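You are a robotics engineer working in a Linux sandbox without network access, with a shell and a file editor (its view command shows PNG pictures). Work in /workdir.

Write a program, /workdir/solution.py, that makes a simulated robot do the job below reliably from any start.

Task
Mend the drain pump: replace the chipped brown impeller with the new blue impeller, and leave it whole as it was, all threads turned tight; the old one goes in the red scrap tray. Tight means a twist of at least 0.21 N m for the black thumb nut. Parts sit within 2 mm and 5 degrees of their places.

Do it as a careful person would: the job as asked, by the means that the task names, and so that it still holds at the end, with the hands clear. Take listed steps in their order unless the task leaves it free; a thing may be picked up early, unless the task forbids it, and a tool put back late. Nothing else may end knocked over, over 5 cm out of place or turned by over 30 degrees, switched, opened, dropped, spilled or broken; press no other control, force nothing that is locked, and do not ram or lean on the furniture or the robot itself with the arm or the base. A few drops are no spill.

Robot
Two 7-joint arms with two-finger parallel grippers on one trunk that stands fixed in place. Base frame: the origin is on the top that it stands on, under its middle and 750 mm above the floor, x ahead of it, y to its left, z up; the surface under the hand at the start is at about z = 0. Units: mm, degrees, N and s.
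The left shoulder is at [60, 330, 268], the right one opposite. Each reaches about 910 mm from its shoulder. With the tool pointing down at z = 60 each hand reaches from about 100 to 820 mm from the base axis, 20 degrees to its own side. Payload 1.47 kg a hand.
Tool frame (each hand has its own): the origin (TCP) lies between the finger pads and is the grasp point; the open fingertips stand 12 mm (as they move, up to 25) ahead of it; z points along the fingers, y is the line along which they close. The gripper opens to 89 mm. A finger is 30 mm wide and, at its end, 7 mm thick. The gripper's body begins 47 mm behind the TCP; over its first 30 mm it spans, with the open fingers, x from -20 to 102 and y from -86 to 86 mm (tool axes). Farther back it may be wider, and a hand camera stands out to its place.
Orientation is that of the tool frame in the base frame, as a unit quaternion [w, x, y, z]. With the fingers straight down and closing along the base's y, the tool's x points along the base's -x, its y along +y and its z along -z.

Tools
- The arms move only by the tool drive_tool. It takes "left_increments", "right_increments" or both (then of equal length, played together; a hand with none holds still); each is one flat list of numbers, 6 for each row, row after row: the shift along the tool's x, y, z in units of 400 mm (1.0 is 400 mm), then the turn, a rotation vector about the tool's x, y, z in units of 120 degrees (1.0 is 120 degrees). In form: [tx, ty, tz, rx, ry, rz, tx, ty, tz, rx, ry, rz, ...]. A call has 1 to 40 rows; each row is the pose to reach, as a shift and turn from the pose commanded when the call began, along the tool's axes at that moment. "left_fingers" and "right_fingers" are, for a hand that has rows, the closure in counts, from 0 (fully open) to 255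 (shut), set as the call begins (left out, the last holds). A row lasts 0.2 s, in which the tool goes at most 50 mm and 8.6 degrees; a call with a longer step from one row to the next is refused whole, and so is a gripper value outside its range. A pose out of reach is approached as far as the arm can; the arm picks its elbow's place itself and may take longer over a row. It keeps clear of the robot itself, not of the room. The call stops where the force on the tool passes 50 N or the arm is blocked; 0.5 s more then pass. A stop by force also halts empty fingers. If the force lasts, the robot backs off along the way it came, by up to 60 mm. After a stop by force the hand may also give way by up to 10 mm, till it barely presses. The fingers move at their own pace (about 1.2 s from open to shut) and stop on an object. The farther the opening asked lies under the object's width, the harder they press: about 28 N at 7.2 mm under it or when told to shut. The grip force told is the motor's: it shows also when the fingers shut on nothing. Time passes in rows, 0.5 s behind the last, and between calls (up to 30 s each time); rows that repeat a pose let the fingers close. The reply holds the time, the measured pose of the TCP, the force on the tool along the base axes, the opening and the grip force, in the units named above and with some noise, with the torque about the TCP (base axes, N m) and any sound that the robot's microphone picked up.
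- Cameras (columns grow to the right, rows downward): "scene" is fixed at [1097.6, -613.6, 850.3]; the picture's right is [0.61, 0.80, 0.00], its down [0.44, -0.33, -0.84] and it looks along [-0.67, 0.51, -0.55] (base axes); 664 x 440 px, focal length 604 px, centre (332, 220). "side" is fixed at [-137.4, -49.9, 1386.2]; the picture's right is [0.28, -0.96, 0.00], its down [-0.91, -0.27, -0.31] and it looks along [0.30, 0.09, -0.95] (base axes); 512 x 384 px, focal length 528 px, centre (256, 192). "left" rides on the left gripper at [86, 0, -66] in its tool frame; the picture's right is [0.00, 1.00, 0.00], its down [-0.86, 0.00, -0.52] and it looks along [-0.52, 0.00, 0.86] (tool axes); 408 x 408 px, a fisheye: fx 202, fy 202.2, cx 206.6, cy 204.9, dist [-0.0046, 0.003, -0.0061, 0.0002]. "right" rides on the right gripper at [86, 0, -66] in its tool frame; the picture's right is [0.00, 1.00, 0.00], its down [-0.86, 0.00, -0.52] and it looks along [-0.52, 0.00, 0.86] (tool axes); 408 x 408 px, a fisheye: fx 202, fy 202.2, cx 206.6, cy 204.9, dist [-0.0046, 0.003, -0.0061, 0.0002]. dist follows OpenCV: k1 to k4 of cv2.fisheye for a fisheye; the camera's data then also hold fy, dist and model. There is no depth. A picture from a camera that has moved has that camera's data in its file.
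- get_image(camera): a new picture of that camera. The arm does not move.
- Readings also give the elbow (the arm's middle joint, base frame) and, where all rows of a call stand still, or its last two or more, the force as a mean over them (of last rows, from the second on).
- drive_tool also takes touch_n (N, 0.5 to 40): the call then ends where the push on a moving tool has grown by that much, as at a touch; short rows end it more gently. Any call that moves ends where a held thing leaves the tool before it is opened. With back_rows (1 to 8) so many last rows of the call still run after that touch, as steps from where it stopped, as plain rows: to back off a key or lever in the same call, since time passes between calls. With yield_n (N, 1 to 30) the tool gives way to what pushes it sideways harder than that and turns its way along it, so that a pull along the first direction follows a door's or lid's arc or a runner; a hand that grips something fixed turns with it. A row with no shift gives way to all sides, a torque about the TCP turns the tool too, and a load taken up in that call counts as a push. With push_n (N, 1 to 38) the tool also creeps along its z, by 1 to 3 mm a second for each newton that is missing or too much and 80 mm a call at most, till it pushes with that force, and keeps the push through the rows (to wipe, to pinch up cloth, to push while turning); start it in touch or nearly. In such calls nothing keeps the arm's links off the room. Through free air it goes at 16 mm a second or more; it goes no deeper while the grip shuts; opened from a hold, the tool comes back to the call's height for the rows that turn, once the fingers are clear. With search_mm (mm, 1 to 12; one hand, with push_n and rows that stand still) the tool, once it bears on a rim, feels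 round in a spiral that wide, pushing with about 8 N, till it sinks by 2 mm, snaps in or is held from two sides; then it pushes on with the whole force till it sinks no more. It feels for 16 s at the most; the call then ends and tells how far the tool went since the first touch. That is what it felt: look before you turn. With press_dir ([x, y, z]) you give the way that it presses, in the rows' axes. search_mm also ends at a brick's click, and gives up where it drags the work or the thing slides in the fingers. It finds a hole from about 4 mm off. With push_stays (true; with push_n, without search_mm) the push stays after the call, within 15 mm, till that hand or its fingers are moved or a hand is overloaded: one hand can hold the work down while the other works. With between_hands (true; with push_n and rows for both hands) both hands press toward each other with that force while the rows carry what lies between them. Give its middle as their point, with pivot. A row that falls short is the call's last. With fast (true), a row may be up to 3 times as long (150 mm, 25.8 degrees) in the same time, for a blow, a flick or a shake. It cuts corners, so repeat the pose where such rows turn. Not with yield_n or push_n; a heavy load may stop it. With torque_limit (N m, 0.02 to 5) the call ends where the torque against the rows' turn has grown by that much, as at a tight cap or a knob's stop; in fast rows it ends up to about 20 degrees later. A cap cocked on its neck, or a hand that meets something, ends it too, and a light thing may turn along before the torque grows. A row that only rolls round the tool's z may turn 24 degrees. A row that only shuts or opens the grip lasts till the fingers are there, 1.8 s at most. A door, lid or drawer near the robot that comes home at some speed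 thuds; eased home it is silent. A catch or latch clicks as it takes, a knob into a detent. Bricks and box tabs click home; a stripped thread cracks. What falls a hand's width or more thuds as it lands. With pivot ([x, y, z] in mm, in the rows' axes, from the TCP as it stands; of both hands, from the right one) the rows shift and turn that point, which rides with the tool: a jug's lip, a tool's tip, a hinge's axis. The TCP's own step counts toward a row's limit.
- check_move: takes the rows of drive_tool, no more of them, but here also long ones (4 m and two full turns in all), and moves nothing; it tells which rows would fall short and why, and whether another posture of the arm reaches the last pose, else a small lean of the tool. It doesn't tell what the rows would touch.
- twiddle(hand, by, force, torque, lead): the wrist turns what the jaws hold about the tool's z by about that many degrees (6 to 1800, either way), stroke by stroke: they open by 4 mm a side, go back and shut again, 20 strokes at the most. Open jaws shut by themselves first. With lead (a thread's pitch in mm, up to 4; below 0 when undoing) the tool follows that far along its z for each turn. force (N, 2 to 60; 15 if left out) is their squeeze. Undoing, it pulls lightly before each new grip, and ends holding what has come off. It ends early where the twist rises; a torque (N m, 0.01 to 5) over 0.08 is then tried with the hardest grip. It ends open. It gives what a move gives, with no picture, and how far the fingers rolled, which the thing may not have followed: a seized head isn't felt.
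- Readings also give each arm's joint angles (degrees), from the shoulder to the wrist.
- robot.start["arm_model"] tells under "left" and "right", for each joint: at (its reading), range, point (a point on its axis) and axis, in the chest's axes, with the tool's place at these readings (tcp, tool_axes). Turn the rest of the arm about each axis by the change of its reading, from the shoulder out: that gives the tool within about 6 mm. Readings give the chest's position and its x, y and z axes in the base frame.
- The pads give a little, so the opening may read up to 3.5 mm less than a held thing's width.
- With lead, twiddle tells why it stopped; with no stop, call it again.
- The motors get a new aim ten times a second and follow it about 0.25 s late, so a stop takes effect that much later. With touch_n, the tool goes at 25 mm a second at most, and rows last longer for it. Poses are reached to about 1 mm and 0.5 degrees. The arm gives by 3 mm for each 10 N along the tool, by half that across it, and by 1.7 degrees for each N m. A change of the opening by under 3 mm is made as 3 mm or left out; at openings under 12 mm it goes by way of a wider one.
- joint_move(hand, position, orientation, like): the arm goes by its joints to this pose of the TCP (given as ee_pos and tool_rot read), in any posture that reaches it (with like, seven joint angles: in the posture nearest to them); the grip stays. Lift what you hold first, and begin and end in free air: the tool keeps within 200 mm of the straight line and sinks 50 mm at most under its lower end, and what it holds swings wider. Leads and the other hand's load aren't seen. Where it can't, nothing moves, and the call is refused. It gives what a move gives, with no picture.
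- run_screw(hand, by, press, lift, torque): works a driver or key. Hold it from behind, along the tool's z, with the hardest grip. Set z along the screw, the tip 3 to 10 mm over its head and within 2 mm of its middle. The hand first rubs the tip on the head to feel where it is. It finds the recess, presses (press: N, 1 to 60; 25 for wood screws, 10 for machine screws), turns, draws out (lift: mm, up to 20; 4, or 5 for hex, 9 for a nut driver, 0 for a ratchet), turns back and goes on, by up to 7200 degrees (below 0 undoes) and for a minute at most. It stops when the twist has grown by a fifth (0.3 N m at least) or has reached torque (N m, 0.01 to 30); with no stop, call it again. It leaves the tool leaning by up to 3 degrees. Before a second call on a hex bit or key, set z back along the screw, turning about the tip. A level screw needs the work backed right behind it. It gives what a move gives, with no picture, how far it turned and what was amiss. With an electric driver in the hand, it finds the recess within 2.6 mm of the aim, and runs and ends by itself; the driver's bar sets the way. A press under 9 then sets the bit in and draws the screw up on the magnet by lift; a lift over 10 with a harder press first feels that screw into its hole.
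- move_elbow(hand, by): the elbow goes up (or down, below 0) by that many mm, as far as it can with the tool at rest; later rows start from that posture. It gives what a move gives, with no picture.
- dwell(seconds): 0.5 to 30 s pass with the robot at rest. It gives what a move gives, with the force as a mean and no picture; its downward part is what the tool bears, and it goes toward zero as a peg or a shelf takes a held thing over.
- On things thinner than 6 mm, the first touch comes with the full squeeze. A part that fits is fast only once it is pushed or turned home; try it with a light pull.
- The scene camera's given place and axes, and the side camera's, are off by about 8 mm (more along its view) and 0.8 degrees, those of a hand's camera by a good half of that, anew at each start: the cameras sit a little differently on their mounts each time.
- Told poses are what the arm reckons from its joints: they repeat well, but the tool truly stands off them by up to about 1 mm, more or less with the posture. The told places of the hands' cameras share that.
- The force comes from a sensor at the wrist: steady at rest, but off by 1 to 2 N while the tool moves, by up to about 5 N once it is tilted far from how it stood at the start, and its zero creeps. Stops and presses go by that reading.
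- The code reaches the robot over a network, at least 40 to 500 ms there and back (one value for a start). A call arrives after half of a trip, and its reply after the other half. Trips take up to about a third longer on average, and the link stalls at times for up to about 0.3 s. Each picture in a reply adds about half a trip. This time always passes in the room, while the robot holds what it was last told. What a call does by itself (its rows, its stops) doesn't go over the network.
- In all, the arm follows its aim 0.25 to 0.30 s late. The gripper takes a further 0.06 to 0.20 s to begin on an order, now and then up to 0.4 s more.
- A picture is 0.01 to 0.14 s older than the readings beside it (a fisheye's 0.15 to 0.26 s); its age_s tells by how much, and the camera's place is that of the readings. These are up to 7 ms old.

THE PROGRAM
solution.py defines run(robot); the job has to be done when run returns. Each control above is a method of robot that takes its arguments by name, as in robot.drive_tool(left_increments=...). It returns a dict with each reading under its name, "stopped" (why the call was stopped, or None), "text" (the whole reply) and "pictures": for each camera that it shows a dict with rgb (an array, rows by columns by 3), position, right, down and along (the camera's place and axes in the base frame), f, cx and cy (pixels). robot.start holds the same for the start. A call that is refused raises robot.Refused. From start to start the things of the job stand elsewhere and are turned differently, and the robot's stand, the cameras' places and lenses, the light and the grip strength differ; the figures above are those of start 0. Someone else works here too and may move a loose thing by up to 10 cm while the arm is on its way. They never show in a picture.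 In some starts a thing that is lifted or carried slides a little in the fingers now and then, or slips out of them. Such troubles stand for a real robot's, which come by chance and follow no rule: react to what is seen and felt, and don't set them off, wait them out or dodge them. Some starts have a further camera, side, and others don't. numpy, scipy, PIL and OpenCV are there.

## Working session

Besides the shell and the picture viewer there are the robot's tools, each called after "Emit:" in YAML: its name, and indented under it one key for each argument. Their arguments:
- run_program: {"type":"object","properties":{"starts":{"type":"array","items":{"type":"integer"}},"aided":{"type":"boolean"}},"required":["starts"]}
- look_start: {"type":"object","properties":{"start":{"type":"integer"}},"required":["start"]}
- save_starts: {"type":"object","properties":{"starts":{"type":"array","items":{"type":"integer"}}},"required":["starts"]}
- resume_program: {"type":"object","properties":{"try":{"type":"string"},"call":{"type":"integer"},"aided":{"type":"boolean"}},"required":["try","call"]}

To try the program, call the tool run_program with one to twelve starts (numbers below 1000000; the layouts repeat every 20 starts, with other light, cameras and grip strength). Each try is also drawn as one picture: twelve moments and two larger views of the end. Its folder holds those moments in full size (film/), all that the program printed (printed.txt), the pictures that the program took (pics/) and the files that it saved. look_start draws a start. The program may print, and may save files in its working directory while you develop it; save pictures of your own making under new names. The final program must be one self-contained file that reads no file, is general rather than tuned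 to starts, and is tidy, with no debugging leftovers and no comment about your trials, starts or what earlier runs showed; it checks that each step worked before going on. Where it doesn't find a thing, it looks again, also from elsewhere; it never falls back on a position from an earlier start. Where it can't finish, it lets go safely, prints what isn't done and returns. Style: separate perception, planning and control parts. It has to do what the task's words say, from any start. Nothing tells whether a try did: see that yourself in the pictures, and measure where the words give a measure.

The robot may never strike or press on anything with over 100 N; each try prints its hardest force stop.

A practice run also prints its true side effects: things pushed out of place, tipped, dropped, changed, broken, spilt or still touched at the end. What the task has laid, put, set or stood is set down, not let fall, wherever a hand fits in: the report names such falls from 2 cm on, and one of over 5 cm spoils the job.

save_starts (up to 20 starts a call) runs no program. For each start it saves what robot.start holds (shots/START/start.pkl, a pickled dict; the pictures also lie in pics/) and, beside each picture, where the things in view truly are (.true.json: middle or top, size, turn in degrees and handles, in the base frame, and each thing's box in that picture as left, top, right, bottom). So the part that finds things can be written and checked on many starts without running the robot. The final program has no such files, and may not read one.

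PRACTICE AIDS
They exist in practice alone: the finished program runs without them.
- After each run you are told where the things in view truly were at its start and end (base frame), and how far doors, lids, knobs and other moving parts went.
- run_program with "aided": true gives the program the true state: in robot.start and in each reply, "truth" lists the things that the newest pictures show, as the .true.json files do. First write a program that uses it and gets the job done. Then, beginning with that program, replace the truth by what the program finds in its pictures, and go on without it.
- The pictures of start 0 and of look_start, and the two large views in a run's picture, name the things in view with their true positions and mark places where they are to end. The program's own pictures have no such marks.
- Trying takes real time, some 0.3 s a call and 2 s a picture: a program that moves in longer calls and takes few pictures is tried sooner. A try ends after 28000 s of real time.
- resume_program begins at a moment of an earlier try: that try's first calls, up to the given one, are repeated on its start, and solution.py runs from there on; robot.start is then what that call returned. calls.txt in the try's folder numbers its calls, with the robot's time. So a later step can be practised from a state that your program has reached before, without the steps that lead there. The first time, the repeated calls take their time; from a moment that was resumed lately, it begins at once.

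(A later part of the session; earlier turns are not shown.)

```bash
cd /workdir; cat src/e_plan.py
```

```text
# =============================================================================
# Planning: paths, viewpoints, grips and places
# =============================================================================

LEFT_SHOULDER, RIGHT_SHOULDER = np.array([60.0, 330.0]), np.array([60.0, -330.0])
CAMERA_IN_TOOL = np.array([86.0, 0.0, -66.0])
ROW_TURN = 8.3
ROLL_LIMIT, EASY_ROLL = 166.0, 70.0
TIGHT, ROOMY = 3.0, 12.0
SPARE_OPENING = 16.0
HOLDER_OPENING, HOLDER_BEARING = 13.0, -35.0


def bearing(point):
    return azimuth(point[:2] - LEFT_SHOULDER)


def wrist_roll(tool):
    """About where the left arm's last joint stands at a tool pose."""
    return wrap(yaw_of(tool) - bearing(tool[:3, 3]) - 180)


def yaw_for(roll, point):
    return roll + bearing(point) + 180


def between(start, goal, count, spin=0.0):
    """Poses from start to goal: `spin` about the vertical, the rest of the turn the short way."""
    rest = rotation_vector(inverse(turn(z=spin) @ start) @ goal)
    poses = []
    for share in np.linspace(0, 1, count + 1):
        poses.append(turn(z=share * spin) @ start @ turn(*share * rest))
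        poses[-1][:3, 3] = start[:3, 3] + share * (goal[:3, 3] - start[:3, 3])
    return poses


def rows_needed(start, goal, step):
    distance, angle = difference(start, goal)
    return max(distance / step, angle / ROW_TURN, 0.01)


def straight(start, goal, step):
    """Rows along the straight way, at most a step apart."""
    return between(start, goal, int(np.ceil(rows_needed(start, goal, step))))[1:]


class Terrain:
    """Heights to keep above, spread sideways by a tight and by a roomy margin."""

    def __init__(self, heights):
        self.spread = {}
        for margin in (TIGHT, ROOMY):
            reach = round(margin / CELL)
            disc = np.hypot(*np.mgrid[-reach:reach + 1, -reach:reach + 1]) <= reach + 0.3
            self.spread[margin] = cv2.dilate(heights, disc.astype(np.uint8))

    def gap(self, tool, skin, margin=ROOMY):
        points = apply(tool, skin)
        return (points[:, 2] - self.spread[margin][cells(points)]).min()

    def above(self, tool, skin, gap):
        return shift(z=max(0, gap - self.gap(tool, skin))) @ tool

    def cost(self, tool, opening):
        """How awkward a pose is for the left hand; infinite if it can't be taken."""
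        skin, roll = hand_skin(round(opening)), wrist_roll(tool)
        if abs(roll) > ROLL_LIMIT or self.gap(tool, skin, TIGHT) < 0.5:
            return np.inf
        return abs(roll - EASY_ROLL) + 10 * np.clip(-self.gap(tool, skin), 0, 15)


def cheapest(options):
    """Of pairs of a cost and an option, the possible options in order of their cost."""
    return [option for cost, option in sorted(options, key=lambda pair: pair[0]) if cost < np.inf]


def route(start, roll, goal, terrain, skin, step, floor):
    """Rows that go straight up, over the terrain and above a floor, then straight down.

    `roll` is where the last joint stands at the start.
    """
    roll += wrap(wrist_roll(start) - roll)
    spin = wrist_roll(goal) - roll + wrap(bearing(goal[:3, 3]) - bearing(start[:3, 3]))
    angle = abs(spin) + difference(turn(z=spin) @ start, goal)[1]
    count = 1 + int(max(apart(start, goal) / 5, angle / 2.6))
    poses = between(start, goal, count, spin)
    lowest = np.array([max(floor, pose[2, 3] - terrain.gap(pose, skin)) for pose in poses])
    lowest[[0, -1]] = np.maximum(lowest[[0, -1]], (start[2, 3], goal[2, 3]))
    index = np.arange(count + 1)
    heights = (lowest - 0.45 * step * np.abs(index[:, None] - index)).max(axis=1)
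    poses = [shift(z=height - pose[2, 3]) @ pose for pose, height in zip(poses, heights)]
    rows = straight(start, poses[0], step) + [poses[0]]
    for pose, following in zip(poses, poses[1:]):
        if rows_needed(rows[-1], following, step) > 1:
            rows.append(pose)
    return rows + [poses[-1]] + straight(poses[-1], goal, step)


def viewpoints(scene, part, spot, height, skin):
    """Pairs of tool poses from which the camera sees a spot well, best first."""
    terrain = Terrain(scene.heights())
    backs = CAMERA_IN_TOOL[0] - (height - CAMERA_IN_TOOL[2]) * np.tan(np.radians([7, 29]))
    options = []
    for yaw in range(0, 360, 30):
        cost, tools = 0, []
        for back in backs:
            aim = pointing_down(*(spot + height * Z), yaw) @ shift(x=-back)
            tools.append(terrain.above(aim, skin, 15))
            eye = apply(tools[-1], CAMERA_IN_TOOL)
            hidden = any(shape.hides(apply(inverse(pose), eye), apply(inverse(pose), [spot]), 20)[0]
                         for shape, pose in scene.things(without=part))
            cost += terrain.cost(tools[-1], 0) + 3 * (tools[-1] - aim)[2, 3] + 300 * hidden
        options.append((cost, tools))
    return cheapest(options)


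def calibration_poses(scene, skin):
    """Tool poses that show the pump from several sides and in several parts of the picture."""
    terrain, centre = Terrain(scene.heights()), scene.pump[:3, 3]
    return [terrain.above(pointing_down(*(centre + 168 * Z), yaw_for(roll, centre)) @ shift(-x, -y),
                          skin, 15)
            for roll, x, y in ((-20, 20, 45), (45, 95, -45), (100, 0, 55), (145, 50, -50),
                               (70, 60, 0), (20, 10, -55), (120, 90, 40))]


def grip_of(kind, spin, shallower=0.0):
    """A part's pose in the frame of a tool that takes it along its axis."""
    return inverse(pointing_down(0, 0, kind.grip_z + kind.grip_depth + shallower, spin))


def usual_grips(kind):
    return [grip_of(kind, spin) for spin in np.arange(0, 360, kind.grip_step)]


def alike_grips(kind, grip):
    """The same hold on a part, told for each of the turns that make no difference to it."""
    return [grip @ turn(z=spin) for spin in np.arange(0, 360, kind.period or 15)]


def seat_costs(scene, terrain, part, grips):
    opening = part.kind.width + SPARE_OPENING
    return [(terrain.cost(scene.pump @ part.seat @ inverse(grip), opening), grip) for grip in grips]


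def grips_on_pump(scene, part, grips):
    """Those grips with which the hand fits in at a part's seat, easiest first."""
    return cheapest(seat_costs(scene, Terrain(scene.heights(without=part)), part, grips))


def grips_on_table(scene, part):
    """Grips on a loose part that also serve to put it on the pump, easiest first."""
    kind, terrain = part.kind, Terrain(scene.heights(without=part))
    options = []
    for grip in usual_grips(kind):
        later = min(cost for cost, _ in seat_costs(scene, terrain, part, alike_grips(kind, grip)))
        for shallower in (0, 3, 6):
            way = shift(z=shallower) @ grip
            now = terrain.cost(part.pose @ inverse(way), kind.width + SPARE_OPENING)
            options.append((now + later + 30 * shallower, way))
    return cheapest(options)


def resting(kind, grip, stance, point, yaw):
    """The tool pose, in a given stance, at which a held part rests on the ground at a point."""
    tool = turn(z=yaw - yaw_of(stance)) @ stance
    x, y, _ = apply(tool @ grip, kind.middle * Z)
    return shift(*(point - (x, y, apply(tool @ grip, kind.shape.skin())[:, 2].min()))) @ tool


def parking_places(scene, kind, grip, stance):
    """Tool poses that put a held part on clear, level ground near the pump, best first."""
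    heights, ground = scene.heights(), scene.ground(GRID).reshape(GRID_SHAPE)
    taken = (heights > ground + 1) | (POST_DISTANCE < 130)
    taken |= (within(scene.pump, 100, 75, GRID) | within(scene.tray, 65, 55, GRID)).reshape(GRID_SHAPE)
    taken |= scene.no_parking
    holder = apply(holds(scene)[0][0], hand_skin(HOLDER_OPENING))
    taken[cells(holder[holder[:, 2] < 100])] = True
    room = CELL * ndimage.distance_transform_edt(~taken)

    centre, terrain = scene.pump[:3, 3], Terrain(heights)
    spots = centre + disc_lattice(330, 15)
    spots[:, 2] = scene.ground(spots)
    distances = sum(share * np.linalg.norm(spots - pose[:3, 3], axis=1)
                    for share, pose in ((1, scene.pump), (0.5, scene.board)))
    options = []
    for roll in range(-20, 150, 30):
        tool = resting(kind, grip, stance, np.zeros(3), yaw_for(roll, centre))
        least = room[cells(spots[:, None] + apply(tool @ grip, kind.shape.skin(12)))].min(axis=1)
        costs = distances + 8 * np.maximum(28 - least, 0) + 0.3 * abs(roll - EASY_ROLL)
        options += [(cost, shift(*spot) @ tool) for cost, spot in zip(costs[least > 8], spots[least > 8])]
    offered, opening = [], kind.width + SPARE_OPENING
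    for tool in cheapest(options):
        if (all(apart(tool, other) > 40 for other in offered) and terrain.cost(tool, opening) < np.inf
                and terrain.gap(tool, hand_skin(round(opening))) > 0):
            offered.append(tool)
            yield tool


def tray_places(scene, kind, grip, stance):
    """Tool poses that put a held part in the middle of the tray, best first."""
    terrain, floor = Terrain(scene.heights()), apply(scene.tray, TRAY_FLOOR_Z * Z)
    tools = [resting(kind, grip, stance, floor, yaw) for yaw in range(0, 360, 15)]
    return cheapest((terrain.cost(tool, kind.width + SPARE_OPENING), tool) for tool in tools)


def holds(scene):
    """Ways to hold the pump down, best first.

    Each is the right tool's pose, leaning in from outside with a corner of each
    fingertip on the deck astride a stud, and the grip on the impeller that keeps
    the left hand's bulk on the far side.
    """
    terrain, options = Terrain(scene.heights()), []
    body = hand_skin(HOLDER_OPENING)[hand_skin(HOLDER_OPENING)[:, 2] < -47]
    for x, side in zip(STUD_XS, (0, 180)):
        stud = scene.pump @ standing(x, 0, DECK_Z, side)
        grips = [grip_of(OLD_IMPELLER, side + spin) for spin in (0, -5, 5, -10, 10, -15, 15)]
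        grip = next((grip for grip in grips
                     if abs(wrist_roll(scene.pump @ inverse(grip))) <= ROLL_LIMIT), grips[0])
        for swing in span(-48, 48, 12):
            tool = stud @ turn(z=swing) @ turn(y=45) @ pointing_down(0, 0, 0, 180) @ shift(-15, 0, -25)
            cost = abs(wrap(yaw_of(stud) + swing - HOLDER_BEARING)) + 0.3 * abs(swing)
            options.append((cost + np.clip(10 - terrain.gap(tool, body), 0, 25), (tool, grip)))
    return cheapest(options)
```

```bash
cd /workdir; cat src/f_control.py
```

```text
# =============================================================================
# Control: the hands
# =============================================================================

FINGER_OPENINGS = (0, 7.9, 18.8, 30, 36.8, 54, 72, 88.8)
FINGER_COUNTS = (255, 230, 200, 170, 150, 100, 50, 0)
TOUCH_FORCE = 3.5
HOLD_FORCE = 32.0
HOLDER_ASIDE = np.array([330.0, -660.0, 420.0])
HOLDER_REST = pointing_down(326, -755, 347, 122.5) @ turn(y=-15)
HOLDER_REST_JOINTS = [115, -20, -172, 70, 0, 105, 0]
HOLDER_WORK_JOINTS = ([80, -45, -70, 130, 0, 92, 62], [-85, 45, 108, 130, 0, 92, 62])


class Setback(Exception):
    """A step didn't work; it may be tried again."""


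class Hand:
    """One arm and its gripper. `aim` follows the pose that the robot was last told."""

    def __init__(self, robot, readings, side):
        self.robot, self.readings, self.side = robot, readings, side
        self.aim = self.pose

    @property
    def pose(self):
        pose = shift(*self.readings[f"{self.side}_ee_pos"])
        quaternion = np.roll(self.readings[f"{self.side}_tool_rot"], -1)
        pose[:3, :3] = Rotation.from_quat(quaternion).as_matrix()
        return pose

    @property
    def opening(self):
        return max(0.0, self.readings[f"{self.side}_opening"])

    @property
    def force(self):
        return np.array(self.readings[f"{self.side}_contact_force"])

    def call(self, control, **arguments):
        try:
            reply = getattr(self.robot, control)(**arguments)
        except self.robot.Refused as refusal:
            raise Setback(f"{control} was refused: {refusal}") from refusal
        self.readings.update(reply)
        return reply

    def increments(self, poses):
        steps = [inverse(self.aim) @ pose for pose in poses]
        rows = [np.r_[step[:3, 3] / 400, rotation_vector(step) / 120] for step in steps]
        return {f"{self.side}_increments": np.ravel(rows).tolist()}

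    def can_follow(self, poses):
        return "every row is in reach" in self.call("check_move", **self.increments(poses))["text"]

    def drive(self, poses, opening=None, **options):
        """Go through poses, one to a row. Gives why the robot stopped early, if it did."""
        size = 40 if options else 20
        if opening is not None:
            counts = np.interp(opening, FINGER_OPENINGS, FINGER_COUNTS)
            options[f"{self.side}_fingers"] = round(counts)
        for first in range(0, len(poses), size):
            rows = poses[first:first + size]
            stopped = self.call("drive_tool", **self.increments(rows), **options)["stopped"]
            if stopped or difference(rows[-1], self.pose)[0] > 20:
                self.aim = self.pose
                return stopped or "it fell short"
            self.aim = rows[-1]
        return None

    def move(self, poses, opening=None):
        """Go through free air, come to rest and make sure of having arrived."""
        goal = poses[-1]
        stopped = self.drive(poses + [goal] * 2, opening)
        if not stopped and max(difference(self.pose, goal)) > 2.5:
            self.aim = self.pose
            stopped = self.drive(straight(self.aim, goal, 15) + [goal] * 2)
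        if stopped or max(difference(self.pose, goal)) > 3:
            self.aim = self.pose
            raise Setback(f"the {self.side} hand didn't get where it should ({stopped})")
        self.aim = between(self.aim, self.pose, 3)[1]

    def settle(self, goal):
        """Go the last short way to a pose, as exactly as the arm can."""
        for _ in range(3):
            self.drive(straight(self.aim, goal, 10) + [goal])
            if max(difference(self.pose, goal)) < 0.7:
                break
            self.aim = between(self.aim, self.pose, 2)[1]

    def feel(self, goal, force, step=2.0):
        """Go straight toward a pose till the hand meets a force; tells whether it did."""
        rows = [self.aim] + straight(self.aim, goal, max(step, difference(self.aim, goal)[0] / 39))
        if self.drive(rows[1:], touch_n=force) is None:
            return False
        way = between(rows[0], goal, 400)
        self.aim = min(way, key=lambda pose: np.linalg.norm(pose[:3, 3] - self.pose[:3, 3]))
        return True

    def push(self, force, **options):
        self.drive([self.aim] * 10, push_n=force, **options)
        self.aim = self.pose

    def set_fingers(self, opening):
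        self.drive([self.aim], opening)

    def back_off(self, distance, direction=Z):
        self.drive(straight(self.aim, shift(*distance * direction) @ self.aim, 12))
        if max(difference(self.aim, self.pose)) > 1.5:
            self.aim = self.pose


class Worker(Hand):
    """The left hand, which looks about, and takes and carries the parts."""

    def __init__(self, robot, readings, scene):
        super().__init__(robot, readings, "left")
        self.scene = scene
        self.mount = np.zeros(6)
        self.part = self.grip = None

    def skin(self, opening=None):
        """Points all over the hand and what it holds, in the tool frame."""
        skins = [hand_skin(round(width)) for width in (self.opening, opening) if width is not None]
        if self.part:
            skins.append(apply(self.grip, self.part.kind.shape.skin(6)))
        return np.concatenate(skins)

    def way_to(self, goal, opening=None):
        """An empty hand keeps high; a part is carried slowly and just clear of things."""
        heights = self.scene.heights()
        if self.part:
            heights, step, floor = np.maximum(heights + 10, 33), 18, 0
        else:
            heights, step, floor = heights + 18, 42, min(self.aim[2, 3], goal[2, 3])
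        roll = self.readings["left_joint angles"][6]
        return route(self.aim, roll, goal, Terrain(heights), self.skin(opening), step, floor)

    def travel(self, goal, opening=None):
        self.move(self.way_to(goal, opening), opening)
        self.check_hold()

    def can_reach(self, first, *others):
        rows = self.way_to(first)
        return self.can_follow(rows[::1 + len(rows) // 30] + [first, *others])

    def choose(self, options, poses_of, what):
        """The first of some options whose poses the arm can reach."""
        for option in islice(options, 10):
            if self.can_reach(*poses_of(option)):
                return option
        raise Setback(f"the hand can't get at {what}")

    def look(self):
        picture = self.call("get_image", camera="left")["pictures"]["left"]
        self.check_hold()
        view = View(picture, self.pose, self.opening, self.mount)
        return view.behind(self.part.kind.shape, self.pose @ self.grip) if self.part else view

    def look_from(self, tool):
        self.travel(tool)
        return self.look()

    @property
    def held_pose(self):
        return self.pose @ self.grip

    @property
    def has_lost_hold(self):
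        return self.part is not None and self.opening < 0.4 * self.part.kind.width

    def check_hold(self):
        if self.has_lost_hold:
            raise Setback(f"the {self.part.kind.name} slipped out of the fingers")

    def reach_down(self, tool):
        """Bring the open fingers round a part, along their length."""
        above = tool @ shift(z=apply(inverse(tool), self.pose[:3, 3])[2])
        if max(difference(self.aim, above)) > 2:
            self.settle(above)
        if self.feel(tool, 6, step=5):
            raise Setback("the fingers met something on their way down")

    def grasp(self, part):
        pose = self.scene.pose_of(part)
        self.set_fingers(0)
        if abs(self.opening - part.kind.width) > 5:
            raise Setback(f"the fingers didn't close on the {part.kind.name}")
        self.note_hold(part, inverse(self.pose) @ pose)

    def note_hold(self, part, grip):
        self.part, self.grip = part, grip
        part.mounted, part.pose = False, None

    def measure_grip(self, may_have_slid):
        """See how the part sits in the fingers; gives the view."""
        picture = self.call("get_image", camera="left")["pictures"]["left"]
        self.check_hold()
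        view, kind = View(picture, self.pose, self.opening, self.mount), self.part.kind
        grip = find_in_hand(view, kind, self.grip, may_have_slid)
        if grip is not None:
            self.grip = grip
        return view.behind(kind.shape, self.held_pose)

    def let_go(self):
        """Open the fingers and draw them back; gives the pose in which the part was left."""
        self.check_hold()
        pose, part, self.part = self.held_pose, self.part, None
        self.set_fingers(part.kind.width + SPARE_OPENING)
        self.back_off(35, -self.aim[:3, 2])
        return pose

    def twiddle(self, **arguments):
        stopped = self.call("twiddle", hand="left", **arguments)["stopped"]
        self.aim = self.pose
        return stopped or ""


class Holder(Hand):
    """The right hand, which keeps out of the way except to hold the pump down."""

    def __init__(self, robot, readings):
        super().__init__(robot, readings, "right")
        self.at_rest = self.at_pump = False

    def swing_to(self, pose, joints):
        orientation = np.roll(Rotation.from_matrix(pose[:3, :3]).as_quat(), 1)
        self.call("joint_move", hand="right", position=pose[:3, 3].tolist(),
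                  orientation=orientation.tolist(), like=joints)
        self.aim = self.pose

    def make_room(self):
        """Go up and out to the right, unwinding the wrist on the way."""
        self.move(straight(self.aim, shift(z=HOLDER_ASIDE[2] - self.aim[2, 3]) @ self.aim, 42))
        sweep = azimuth(HOLDER_ASIDE[:2] - RIGHT_SHOULDER) - azimuth(self.aim[:2, 3] - RIGHT_SHOULDER)
        spin = self.readings["right_joint angles"][6] + sweep
        goal = pointing_down(*HOLDER_ASIDE, yaw_of(self.aim) + spin)
        count = 1 + int(max(apart(self.aim, goal) / 42, abs(spin) / ROW_TURN))
        self.move(between(self.aim, goal, count, spin)[1:], HOLDER_OPENING)

    def rest(self):
        if not self.at_rest:
            self.swing_to(HOLDER_REST, HOLDER_REST_JOINTS)
            self.at_rest = True

    def get_ready(self, tool):
        """Swing to a pose high over the one that holds; tells whether that can be reached."""
        high = shift(z=140) @ tool @ shift(z=-70)
        self.at_rest = False
        for joints in HOLDER_WORK_JOINTS:
            try:
                self.swing_to(high, joints)
            except Setback:
                continue
            if self.can_follow([shift(z=60) @ tool, shift(z=-10) @ tool]):
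                return True
        return False

    def bear_down(self, tool):
        self.at_pump = True
        self.move(straight(self.aim, shift(z=60) @ tool, 30))
        if not self.feel(shift(z=-10) @ tool, TOUCH_FORCE, step=3) or abs(
                self.pose[2, 3] - tool[2, 3]) > 6:
            raise Setback("the right hand didn't meet the pump's deck")
        unloaded = self.force[2]
        self.push(HOLD_FORCE, press_dir=(-Z @ self.aim[:3, :3]).tolist(), push_stays=True)
        if self.force[2] - unloaded < 0.5 * HOLD_FORCE:
            raise Setback("the right hand doesn't bear on the pump")

    def draw_back(self):
        if self.at_pump:
            self.back_off(15)
            self.back_off(130, -self.aim[:3, 2])
            self.at_pump = False

    def stow(self):
        if not self.at_rest:
            self.draw_back()
            self.back_off(max(0, 290 - self.aim[2, 3]))
            self.rest()
```

```bash
cd /workdir; cat src/g_job.py
```

```text
# =============================================================================
# Control: looking for things
# =============================================================================

SURVEY_SPOTS = ((300, -110), (300, 130), (250, -200), (260, 210), (380, 0))
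SURVEY_Z, WIDE_HEIGHT, PUMP_HOVER_Z, HOVER = 310.0, 210.0, 152.0, 38.0


class Lookout:
    """Moves the camera about and keeps the scene up to date."""

    def __init__(self, hand, scene):
        self.hand, self.scene = hand, scene
        self.has_bearings = False

    def survey(self):
        """Find the pump, the board and the tray from above; gives the views."""
        scene, views = self.scene, []
        for x, y in SURVEY_SPOTS:
            views.append(self.hand.look_from(pointing_down(x, y, SURVEY_Z, 0)))
            if len(views) > 1 and self.map_table(views, find_pump(views, scene.pump_shape())):
                break
        if scene.pump is None or scene.board is None or scene.tray is None:
            raise Setback("the pump, the board or the tray is not to be seen")
        return views

    def map_table(self, views, pump):
        """Note what the views show; tells whether they show all."""
        found = {"pump": pump,
                 "board": find_rectangle(views, BOARD, "wood", SURE_MATCH),
                 "tray": find_rectangle(views, TRAY, "red", GOOD_MATCH)}
        for name, pose in found.items():
            if pose is not None:
                setattr(self.scene, name, pose)
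        self.scene.note_open_table(views)
        return all(pose is not None for pose in found.values())

    def get_bearings(self):
        """Survey the table, then find on the pump how the camera sits on the hand."""
        hand, scene, shape = self.hand, self.scene, self.scene.pump_shape()
        hand.mount[:] = 0
        wide = self.survey()
        reachable = (tool for tool in calibration_poses(scene, hand.skin()) if hand.can_reach(tool))
        close = [hand.look_from(tool) for tool in islice(reachable, 4)]
        usable = [view for view in wide if follow_pump(view, shape, scene.pump) is not None]
        if len(close) < 3:
            raise Setback("the hand can't look at the pump from enough sides")
        pump = calibrate(usable + close, shape, scene.pump)
        if min(agreement([view], shape, pump) for view in close) < GOOD_MATCH:
            raise Setback("the views of the pump don't agree")
        scene.open_table[:] = False
        self.map_table(wide + close, pump)
        self.has_bearings = True

    def look_at(self, spot, height, part=None):
        options = viewpoints(self.scene, part, spot, height, self.hand.skin())
        tools = self.hand.choose(options, list, "a place to look from")
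        return [self.hand.look_from(tool) for tool in tools]

    def update_pump(self, view, without):
        pose = follow_pump(view, self.scene.pump_shape(without), self.scene.pump)
        if pose is None:
            raise Setback("the pump didn't show where it stood")
        self.scene.pump = pose

    def update_tray(self):
        for height in (90, WIDE_HEIGHT):
            views = self.look_at(apply(self.scene.tray, 15 * Z), height)
            pose = find_rectangle(views, TRAY, "red", GOOD_MATCH)
            if pose is not None:
                self.scene.tray = pose
                return
        raise Setback("the tray didn't show where it stood")

    def likely_spots(self, part):
        """Where to look for a loose part: where it was, then wherever its colour shows."""
        scene, kind = self.scene, part.kind
        if part.pose is not None:
            part.trace = scene.middle_of(part)
            yield part.trace
        seat = (scene.pump @ part.seat)[:3, 3]
        trace = scene.board[:3, 3] if part.trace is None else part.trace
        if np.linalg.norm(trace[:2] - seat[:2]) < 30:
            yield np.r_[seat[:2], kind.peg_z + kind.middle]
        for centre in spread([trace, *(pose[:3, 3] for pose in (scene.pump, scene.board, scene.tray))],
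                             120, 4):
            views = self.look_at(np.r_[centre[:2], 20], WIDE_HEIGHT, part)
            views = [scene.around(view, part) for view in views]
            yield from sight_part(views, scene, part, centre, 280)[:3]

    def locate(self, part):
        """Find a loose part, which may have fallen onto its pegs; gives the close views."""
        scene = self.scene
        for spot in self.likely_spots(part):
            views = self.look_at(spot, 57 + part.kind.bulk, part)
            part.pose = None
            if np.linalg.norm(spot[:2] - (scene.pump @ part.seat)[:2, 3]) < 20:
                lifts = [find_on_pegs(view, scene, part) for view in views]
                if None not in lifts and np.ptp(lifts) < 2:
                    part.mounted, part.lift = True, np.mean(lifts)
                    return views
            views = [scene.around(view, part) for view in views]
            part.pose = find_part(views, scene, part, spot, 50)
            if part.pose is not None:
                return views
        raise Setback(f"the {part.kind.name} is not to be seen")

    def inspect(self, part, grips=None, obstacle=None):
        """From above a mounted part, see the pump and how high the part sits on it.

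        Gives the tool pose that takes the part.
        """
        hand, scene, kind = self.hand, self.scene, part.kind

        def poses_of(grip):
            tool = scene.pose_of(part) @ inverse(grip)
            return shift(z=max(HOVER, PUMP_HOVER_Z - tool[2, 3])) @ tool, tool

        grips = grips or grips_on_pump(scene, part, usual_grips(kind))
        for first in range(0, len(grips), max(1, len(grips) // 3)):
            grip = hand.choose(grips[first:], poses_of, f"the {kind.name}")
            hand.travel(poses_of(grip)[0], kind.width + SPARE_OPENING)
            view = hand.look().behind(*obstacle) if obstacle else hand.look()
            self.update_pump(view.behind(kind.shape, scene.pose_of(part)), without=part)
            lift = find_on_pegs(view, scene, part)
            if lift is not None:
                part.lift = lift
                return poses_of(grip)[1]
        part.trace, part.mounted = scene.middle_of(part), False
        raise Setback(f"the {kind.name} is not on its place")


# =============================================================================
# Control: the job
# =============================================================================

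ATTEMPTS = 8
SEATED = 1.3
THREAD_PITCH, TIGHTENING_TORQUE = 1.0, 0.32


class Job:
    def __init__(self, robot):
        readings = dict(robot.start)
        self.scene = Scene()
        self.hand, self.holder = Worker(robot, readings, self.scene), Holder(robot, readings)
        self.lookout = Lookout(self.hand, self.scene)

    def steps(self):
        scene = self.scene
        first, second = scene.nuts
        return [("make room for the left arm", self.make_room),
                ("find the pump, the board and the tray", self.lookout.get_bearings),
                ("find the blue impeller", self.lookout.locate, scene.new),
                ("take off the first thumb nut", self.set_aside, first),
                ("take off the second thumb nut", self.set_aside, second),
                ("take off the cover", self.set_aside, scene.cover),
                ("put the brown impeller in the scrap tray", self.scrap, scene.old),
                ("fit the blue impeller", self.install, scene.new),
                ("put the cover back", self.install, scene.cover),
                ("screw on the first thumb nut", self.install, first),
                ("screw on the second thumb nut", self.install, second),
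                ("check that the first thumb nut is still tight", self.install, first)]

    def run(self):
        steps = self.steps()
        while steps and self.persevere(*steps[0]):
            steps.pop(0)
        self.persevere("take the hands clear", self.withdraw)
        print("Not done: " + "; ".join(step[0] for step in steps) if steps else "The pump is mended.")

    def persevere(self, name, action, *arguments):
        for attempt in range(ATTEMPTS):
            try:
                if attempt:
                    self.recover()
                action(*arguments)
                return True
            except Setback as setback:
                print(f"Trying to {name}: {setback}.")
        return False

    def recover(self):
        """After a setback: get the hands empty and clear of the work, and look round anew."""
        hand = self.hand
        hand.drive([hand.aim] * 5)
        if hand.has_lost_hold:
            hand.part.trace, hand.part = hand.held_pose[:3, 3], None
        elif not hand.part and 10 < hand.opening < 65:
            hand.set_fingers(hand.opening + 8)
        hand.feel(shift(z=50) @ hand.aim, 12, step=5)
        self.holder.draw_back()
        if hand.part:
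            self.park()
        if self.lookout.has_bearings:
            self.stow_holder()
            self.lookout.survey()

    def stand_by(self, roll=EASY_ROLL):
        point = np.array([330, 140, 340])
        self.hand.travel(pointing_down(*point, yaw_for(roll, point)))

    def make_room(self):
        self.holder.make_room()
        self.hand.travel(pointing_down(330, 140, 340, 0))
        self.holder.rest()

    def stow_holder(self):
        if not self.holder.at_rest:
            self.stand_by()
            self.holder.stow()

    def withdraw(self):
        if self.hand.part:
            self.recover()
        self.stand_by()
        self.holder.stow()

    # Taking parts off, up and aside

    def set_aside(self, part):
        if not part.mounted:
            self.lookout.locate(part)
        if part.mounted or within(self.scene.pump, 95, 70, self.scene.middle_of(part)):
            self.take(part)
            self.park()
            self.lookout.locate(part)

    def scrap(self, part):
        if not part.mounted:
            self.lookout.locate(part)
        if not self.lies_in_tray(part):
            self.take(part)
            self.lookout.update_tray()
            self.set_down(tray_places(self.scene, part.kind, self.hand.grip, self.stance()))
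            self.lookout.locate(part)
        if not self.lies_in_tray(part):
            raise Setback(f"the {part.kind.name} doesn't lie in the tray")
        self.stow_holder()

    def lies_in_tray(self, part):
        middle = self.scene.middle_of(part)
        return within(self.scene.tray, 52, 42, middle) and middle[2] < 30

    def take(self, part):
        if not part.mounted:
            self.pick_up(part)
        elif part.kind is THUMB_NUT:
            self.unscrew(part)
        elif part.kind is PUMP_COVER:
            self.lift_off(part)
        else:
            self.pull_off(part)

    def unscrew(self, nut):
        hand = self.hand
        for _ in range(10):
            hand.reach_down(self.lookout.inspect(nut))
            hand.twiddle(by=-1800, force=30, lead=-THREAD_PITCH, torque=0.8)
            if abs(hand.opening - nut.kind.width) < 4:
                hand.note_hold(nut, grip_of(nut.kind, 0))
                self.draw_off(20, 8)
                return
            hand.back_off(25)
        raise Setback("the thumb nut doesn't come off")

    def lift_off(self, part):
        self.hand.reach_down(self.lookout.inspect(part))
        self.hand.grasp(part)
        self.draw_off(part.kind.peg_z + 8 - self.hand.held_pose[2, 3], 10)

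    def pull_off(self, impeller):
        hand, holder, scene = self.hand, self.holder, self.scene
        self.lookout.inspect(impeller)
        self.stand_by()
        tool, grip = next((hold for hold in holds(scene)[:5] if holder.get_ready(hold[0])), (None, None))
        if tool is None:
            raise Setback("the right hand can't get at the pump")
        self.stand_by(wrist_roll(scene.pump @ inverse(grip)))
        holder.bear_down(tool)
        hand.reach_down(self.lookout.inspect(
            impeller, [grip], obstacle=(fingers_shape(HOLDER_OPENING), holder.pose)))
        hand.grasp(impeller)
        gripped, unloaded = hand.aim, hand.force[2]
        stopped = hand.drive(straight(gripped, shift(z=36) @ gripped, 1.5))
        hand.check_hold()
        if stopped or unloaded - hand.force[2] > 6:
            hand.feel(gripped, 40)
            hand.let_go()
            impeller.mounted = True
            raise Setback("the impeller doesn't come off its shaft")
        self.draw_off(20, 8)
        holder.draw_back()

    def draw_off(self, distance, force):
        """Lift the held part straight up, making sure that it comes freely."""
        snagged = self.hand.feel(shift(z=distance) @ self.hand.aim, force, step=4)
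        self.hand.check_hold()
        if snagged:
            raise Setback(f"the {self.hand.part.kind.name} doesn't come away freely")

    def pick_up(self, part, views=()):
        hand, scene, kind = self.hand, self.scene, part.kind

        def poses_of(grip):
            tool = part.pose @ inverse(grip)
            return tool @ shift(z=-HOVER), tool

        grip = hand.choose(grips_on_table(scene, part), poses_of, f"the {kind.name}")
        hand.travel(poses_of(grip)[0], kind.width + SPARE_OPENING)
        pose = follow_part([*views, scene.around(hand.look(), part)], scene, part)
        if pose is None:
            raise Setback(f"the {kind.name} no longer lies where it was seen")
        part.pose = pose
        hand.reach_down(poses_of(grip)[1])
        hand.grasp(part)
        hand.measure_grip(may_have_slid=False)
        self.draw_off(15, 8)

    def stance(self):
        """The attitude of the tool that holds its part upright."""
        return attitude_of(inverse(self.hand.grip))

    def park(self):
        self.set_down(parking_places(self.scene, self.hand.part.kind, self.hand.grip, self.stance()))

    def set_down(self, places):
        hand, part = self.hand, self.hand.part
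        tool = hand.choose(places, lambda tool: (shift(z=20) @ tool, tool), "a place to put it down")
        hand.travel(shift(z=20) @ tool)
        touched = hand.feel(shift(z=-12) @ tool, TOUCH_FORCE)
        hand.check_hold()
        if not touched or hand.pose[2, 3] - tool[2, 3] > 10:
            self.scene.no_parking[cells(apply(tool, hand.skin()[hand.skin()[:, 2] > 0]))] = True
            raise Setback(f"the {part.kind.name} didn't come to rest at the height of the ground")
        hand.let_go()
        part.pose = tool @ hand.grip

    # Putting parts on

    def install(self, part):
        if not part.mounted:
            views = self.lookout.locate(part)
            if not part.mounted:
                self.pick_up(part, views)
                self.offer(part)
        if part.kind is THUMB_NUT:
            self.screw_down(part)
        elif part.kind is NEW_IMPELLER:
            self.press_home(part)
        self.lookout.inspect(part)
        if part.lift > SEATED:
            self.take(part)
            raise Setback(f"the {part.kind.name} stood {part.lift:.1f} mm above its seat")

    def offer(self, part):
        """Bring the held part over its pegs, put it onto them and let go."""
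        hand, scene, kind = self.hand, self.scene, part.kind

        def tool_at(z, grip):
            return scene.pump @ shift(z=z - part.seat[2, 3]) @ part.seat @ inverse(grip)

        hand.grip = hand.choose(grips_on_pump(scene, part, alike_grips(kind, hand.grip)),
                                lambda grip: (tool_at(STUD_Z + 12, grip), tool_at(kind.on_z, grip)),
                                f"the place of the {kind.name}")
        hand.travel(tool_at(STUD_Z + 12, hand.grip))
        self.lookout.update_pump(hand.measure_grip(may_have_slid=True), without=part)
        if hand.feel(tool_at(kind.peg_z + 6, hand.grip), TOUCH_FORCE, step=5):
            raise Setback(f"the {kind.name} met something above its place")
        self.lookout.update_pump(hand.measure_grip(may_have_slid=True), without=part)
        hand.settle(tool_at(kind.peg_z + 4, hand.grip))

        hand.feel(shift(z=part.seat[2, 3] - 4 - hand.held_pose[2, 3]) @ hand.aim, kind.push, step=1)
        hand.check_hold()
        if hand.held_pose[2, 3] > kind.on_z:
            hand.push(kind.push + 2, search_mm=3)
            hand.check_hold()
        if hand.held_pose[2, 3] > kind.on_z:
            raise Setback(f"the {kind.name} didn't go onto its place")
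        part.lift = max(0, hand.let_go()[2, 3] - part.seat[2, 3])
        part.mounted = True

    def press_home(self, impeller):
        """Press the impeller down on its shaft with the shut fingertips."""
        hand = self.hand
        tool = self.lookout.inspect(impeller)
        hand.set_fingers(0)
        tool = shift(z=DECK_Z + IMPELLER_HEIGHT + fingertip_reach(0) - tool[2, 3]) @ tool
        hand.settle(shift(z=impeller.lift + 8) @ tool)
        if not hand.feel(shift(z=-8) @ tool, TOUCH_FORCE):
            raise Setback("the fingertips didn't meet the impeller")
        hand.push(38)
        hand.back_off(30)

    def screw_down(self, nut):
        for _ in range(10):
            self.hand.reach_down(self.lookout.inspect(nut))
            stopped = self.hand.twiddle(by=1800, force=20, lead=THREAD_PITCH, torque=TIGHTENING_TORQUE)
            self.hand.back_off(25)
            if "torque asked for" in stopped:
                return
        self.take(nut)
        raise Setback("the thumb nut doesn't come tight")


def run(robot):
    Job(robot).run()
```

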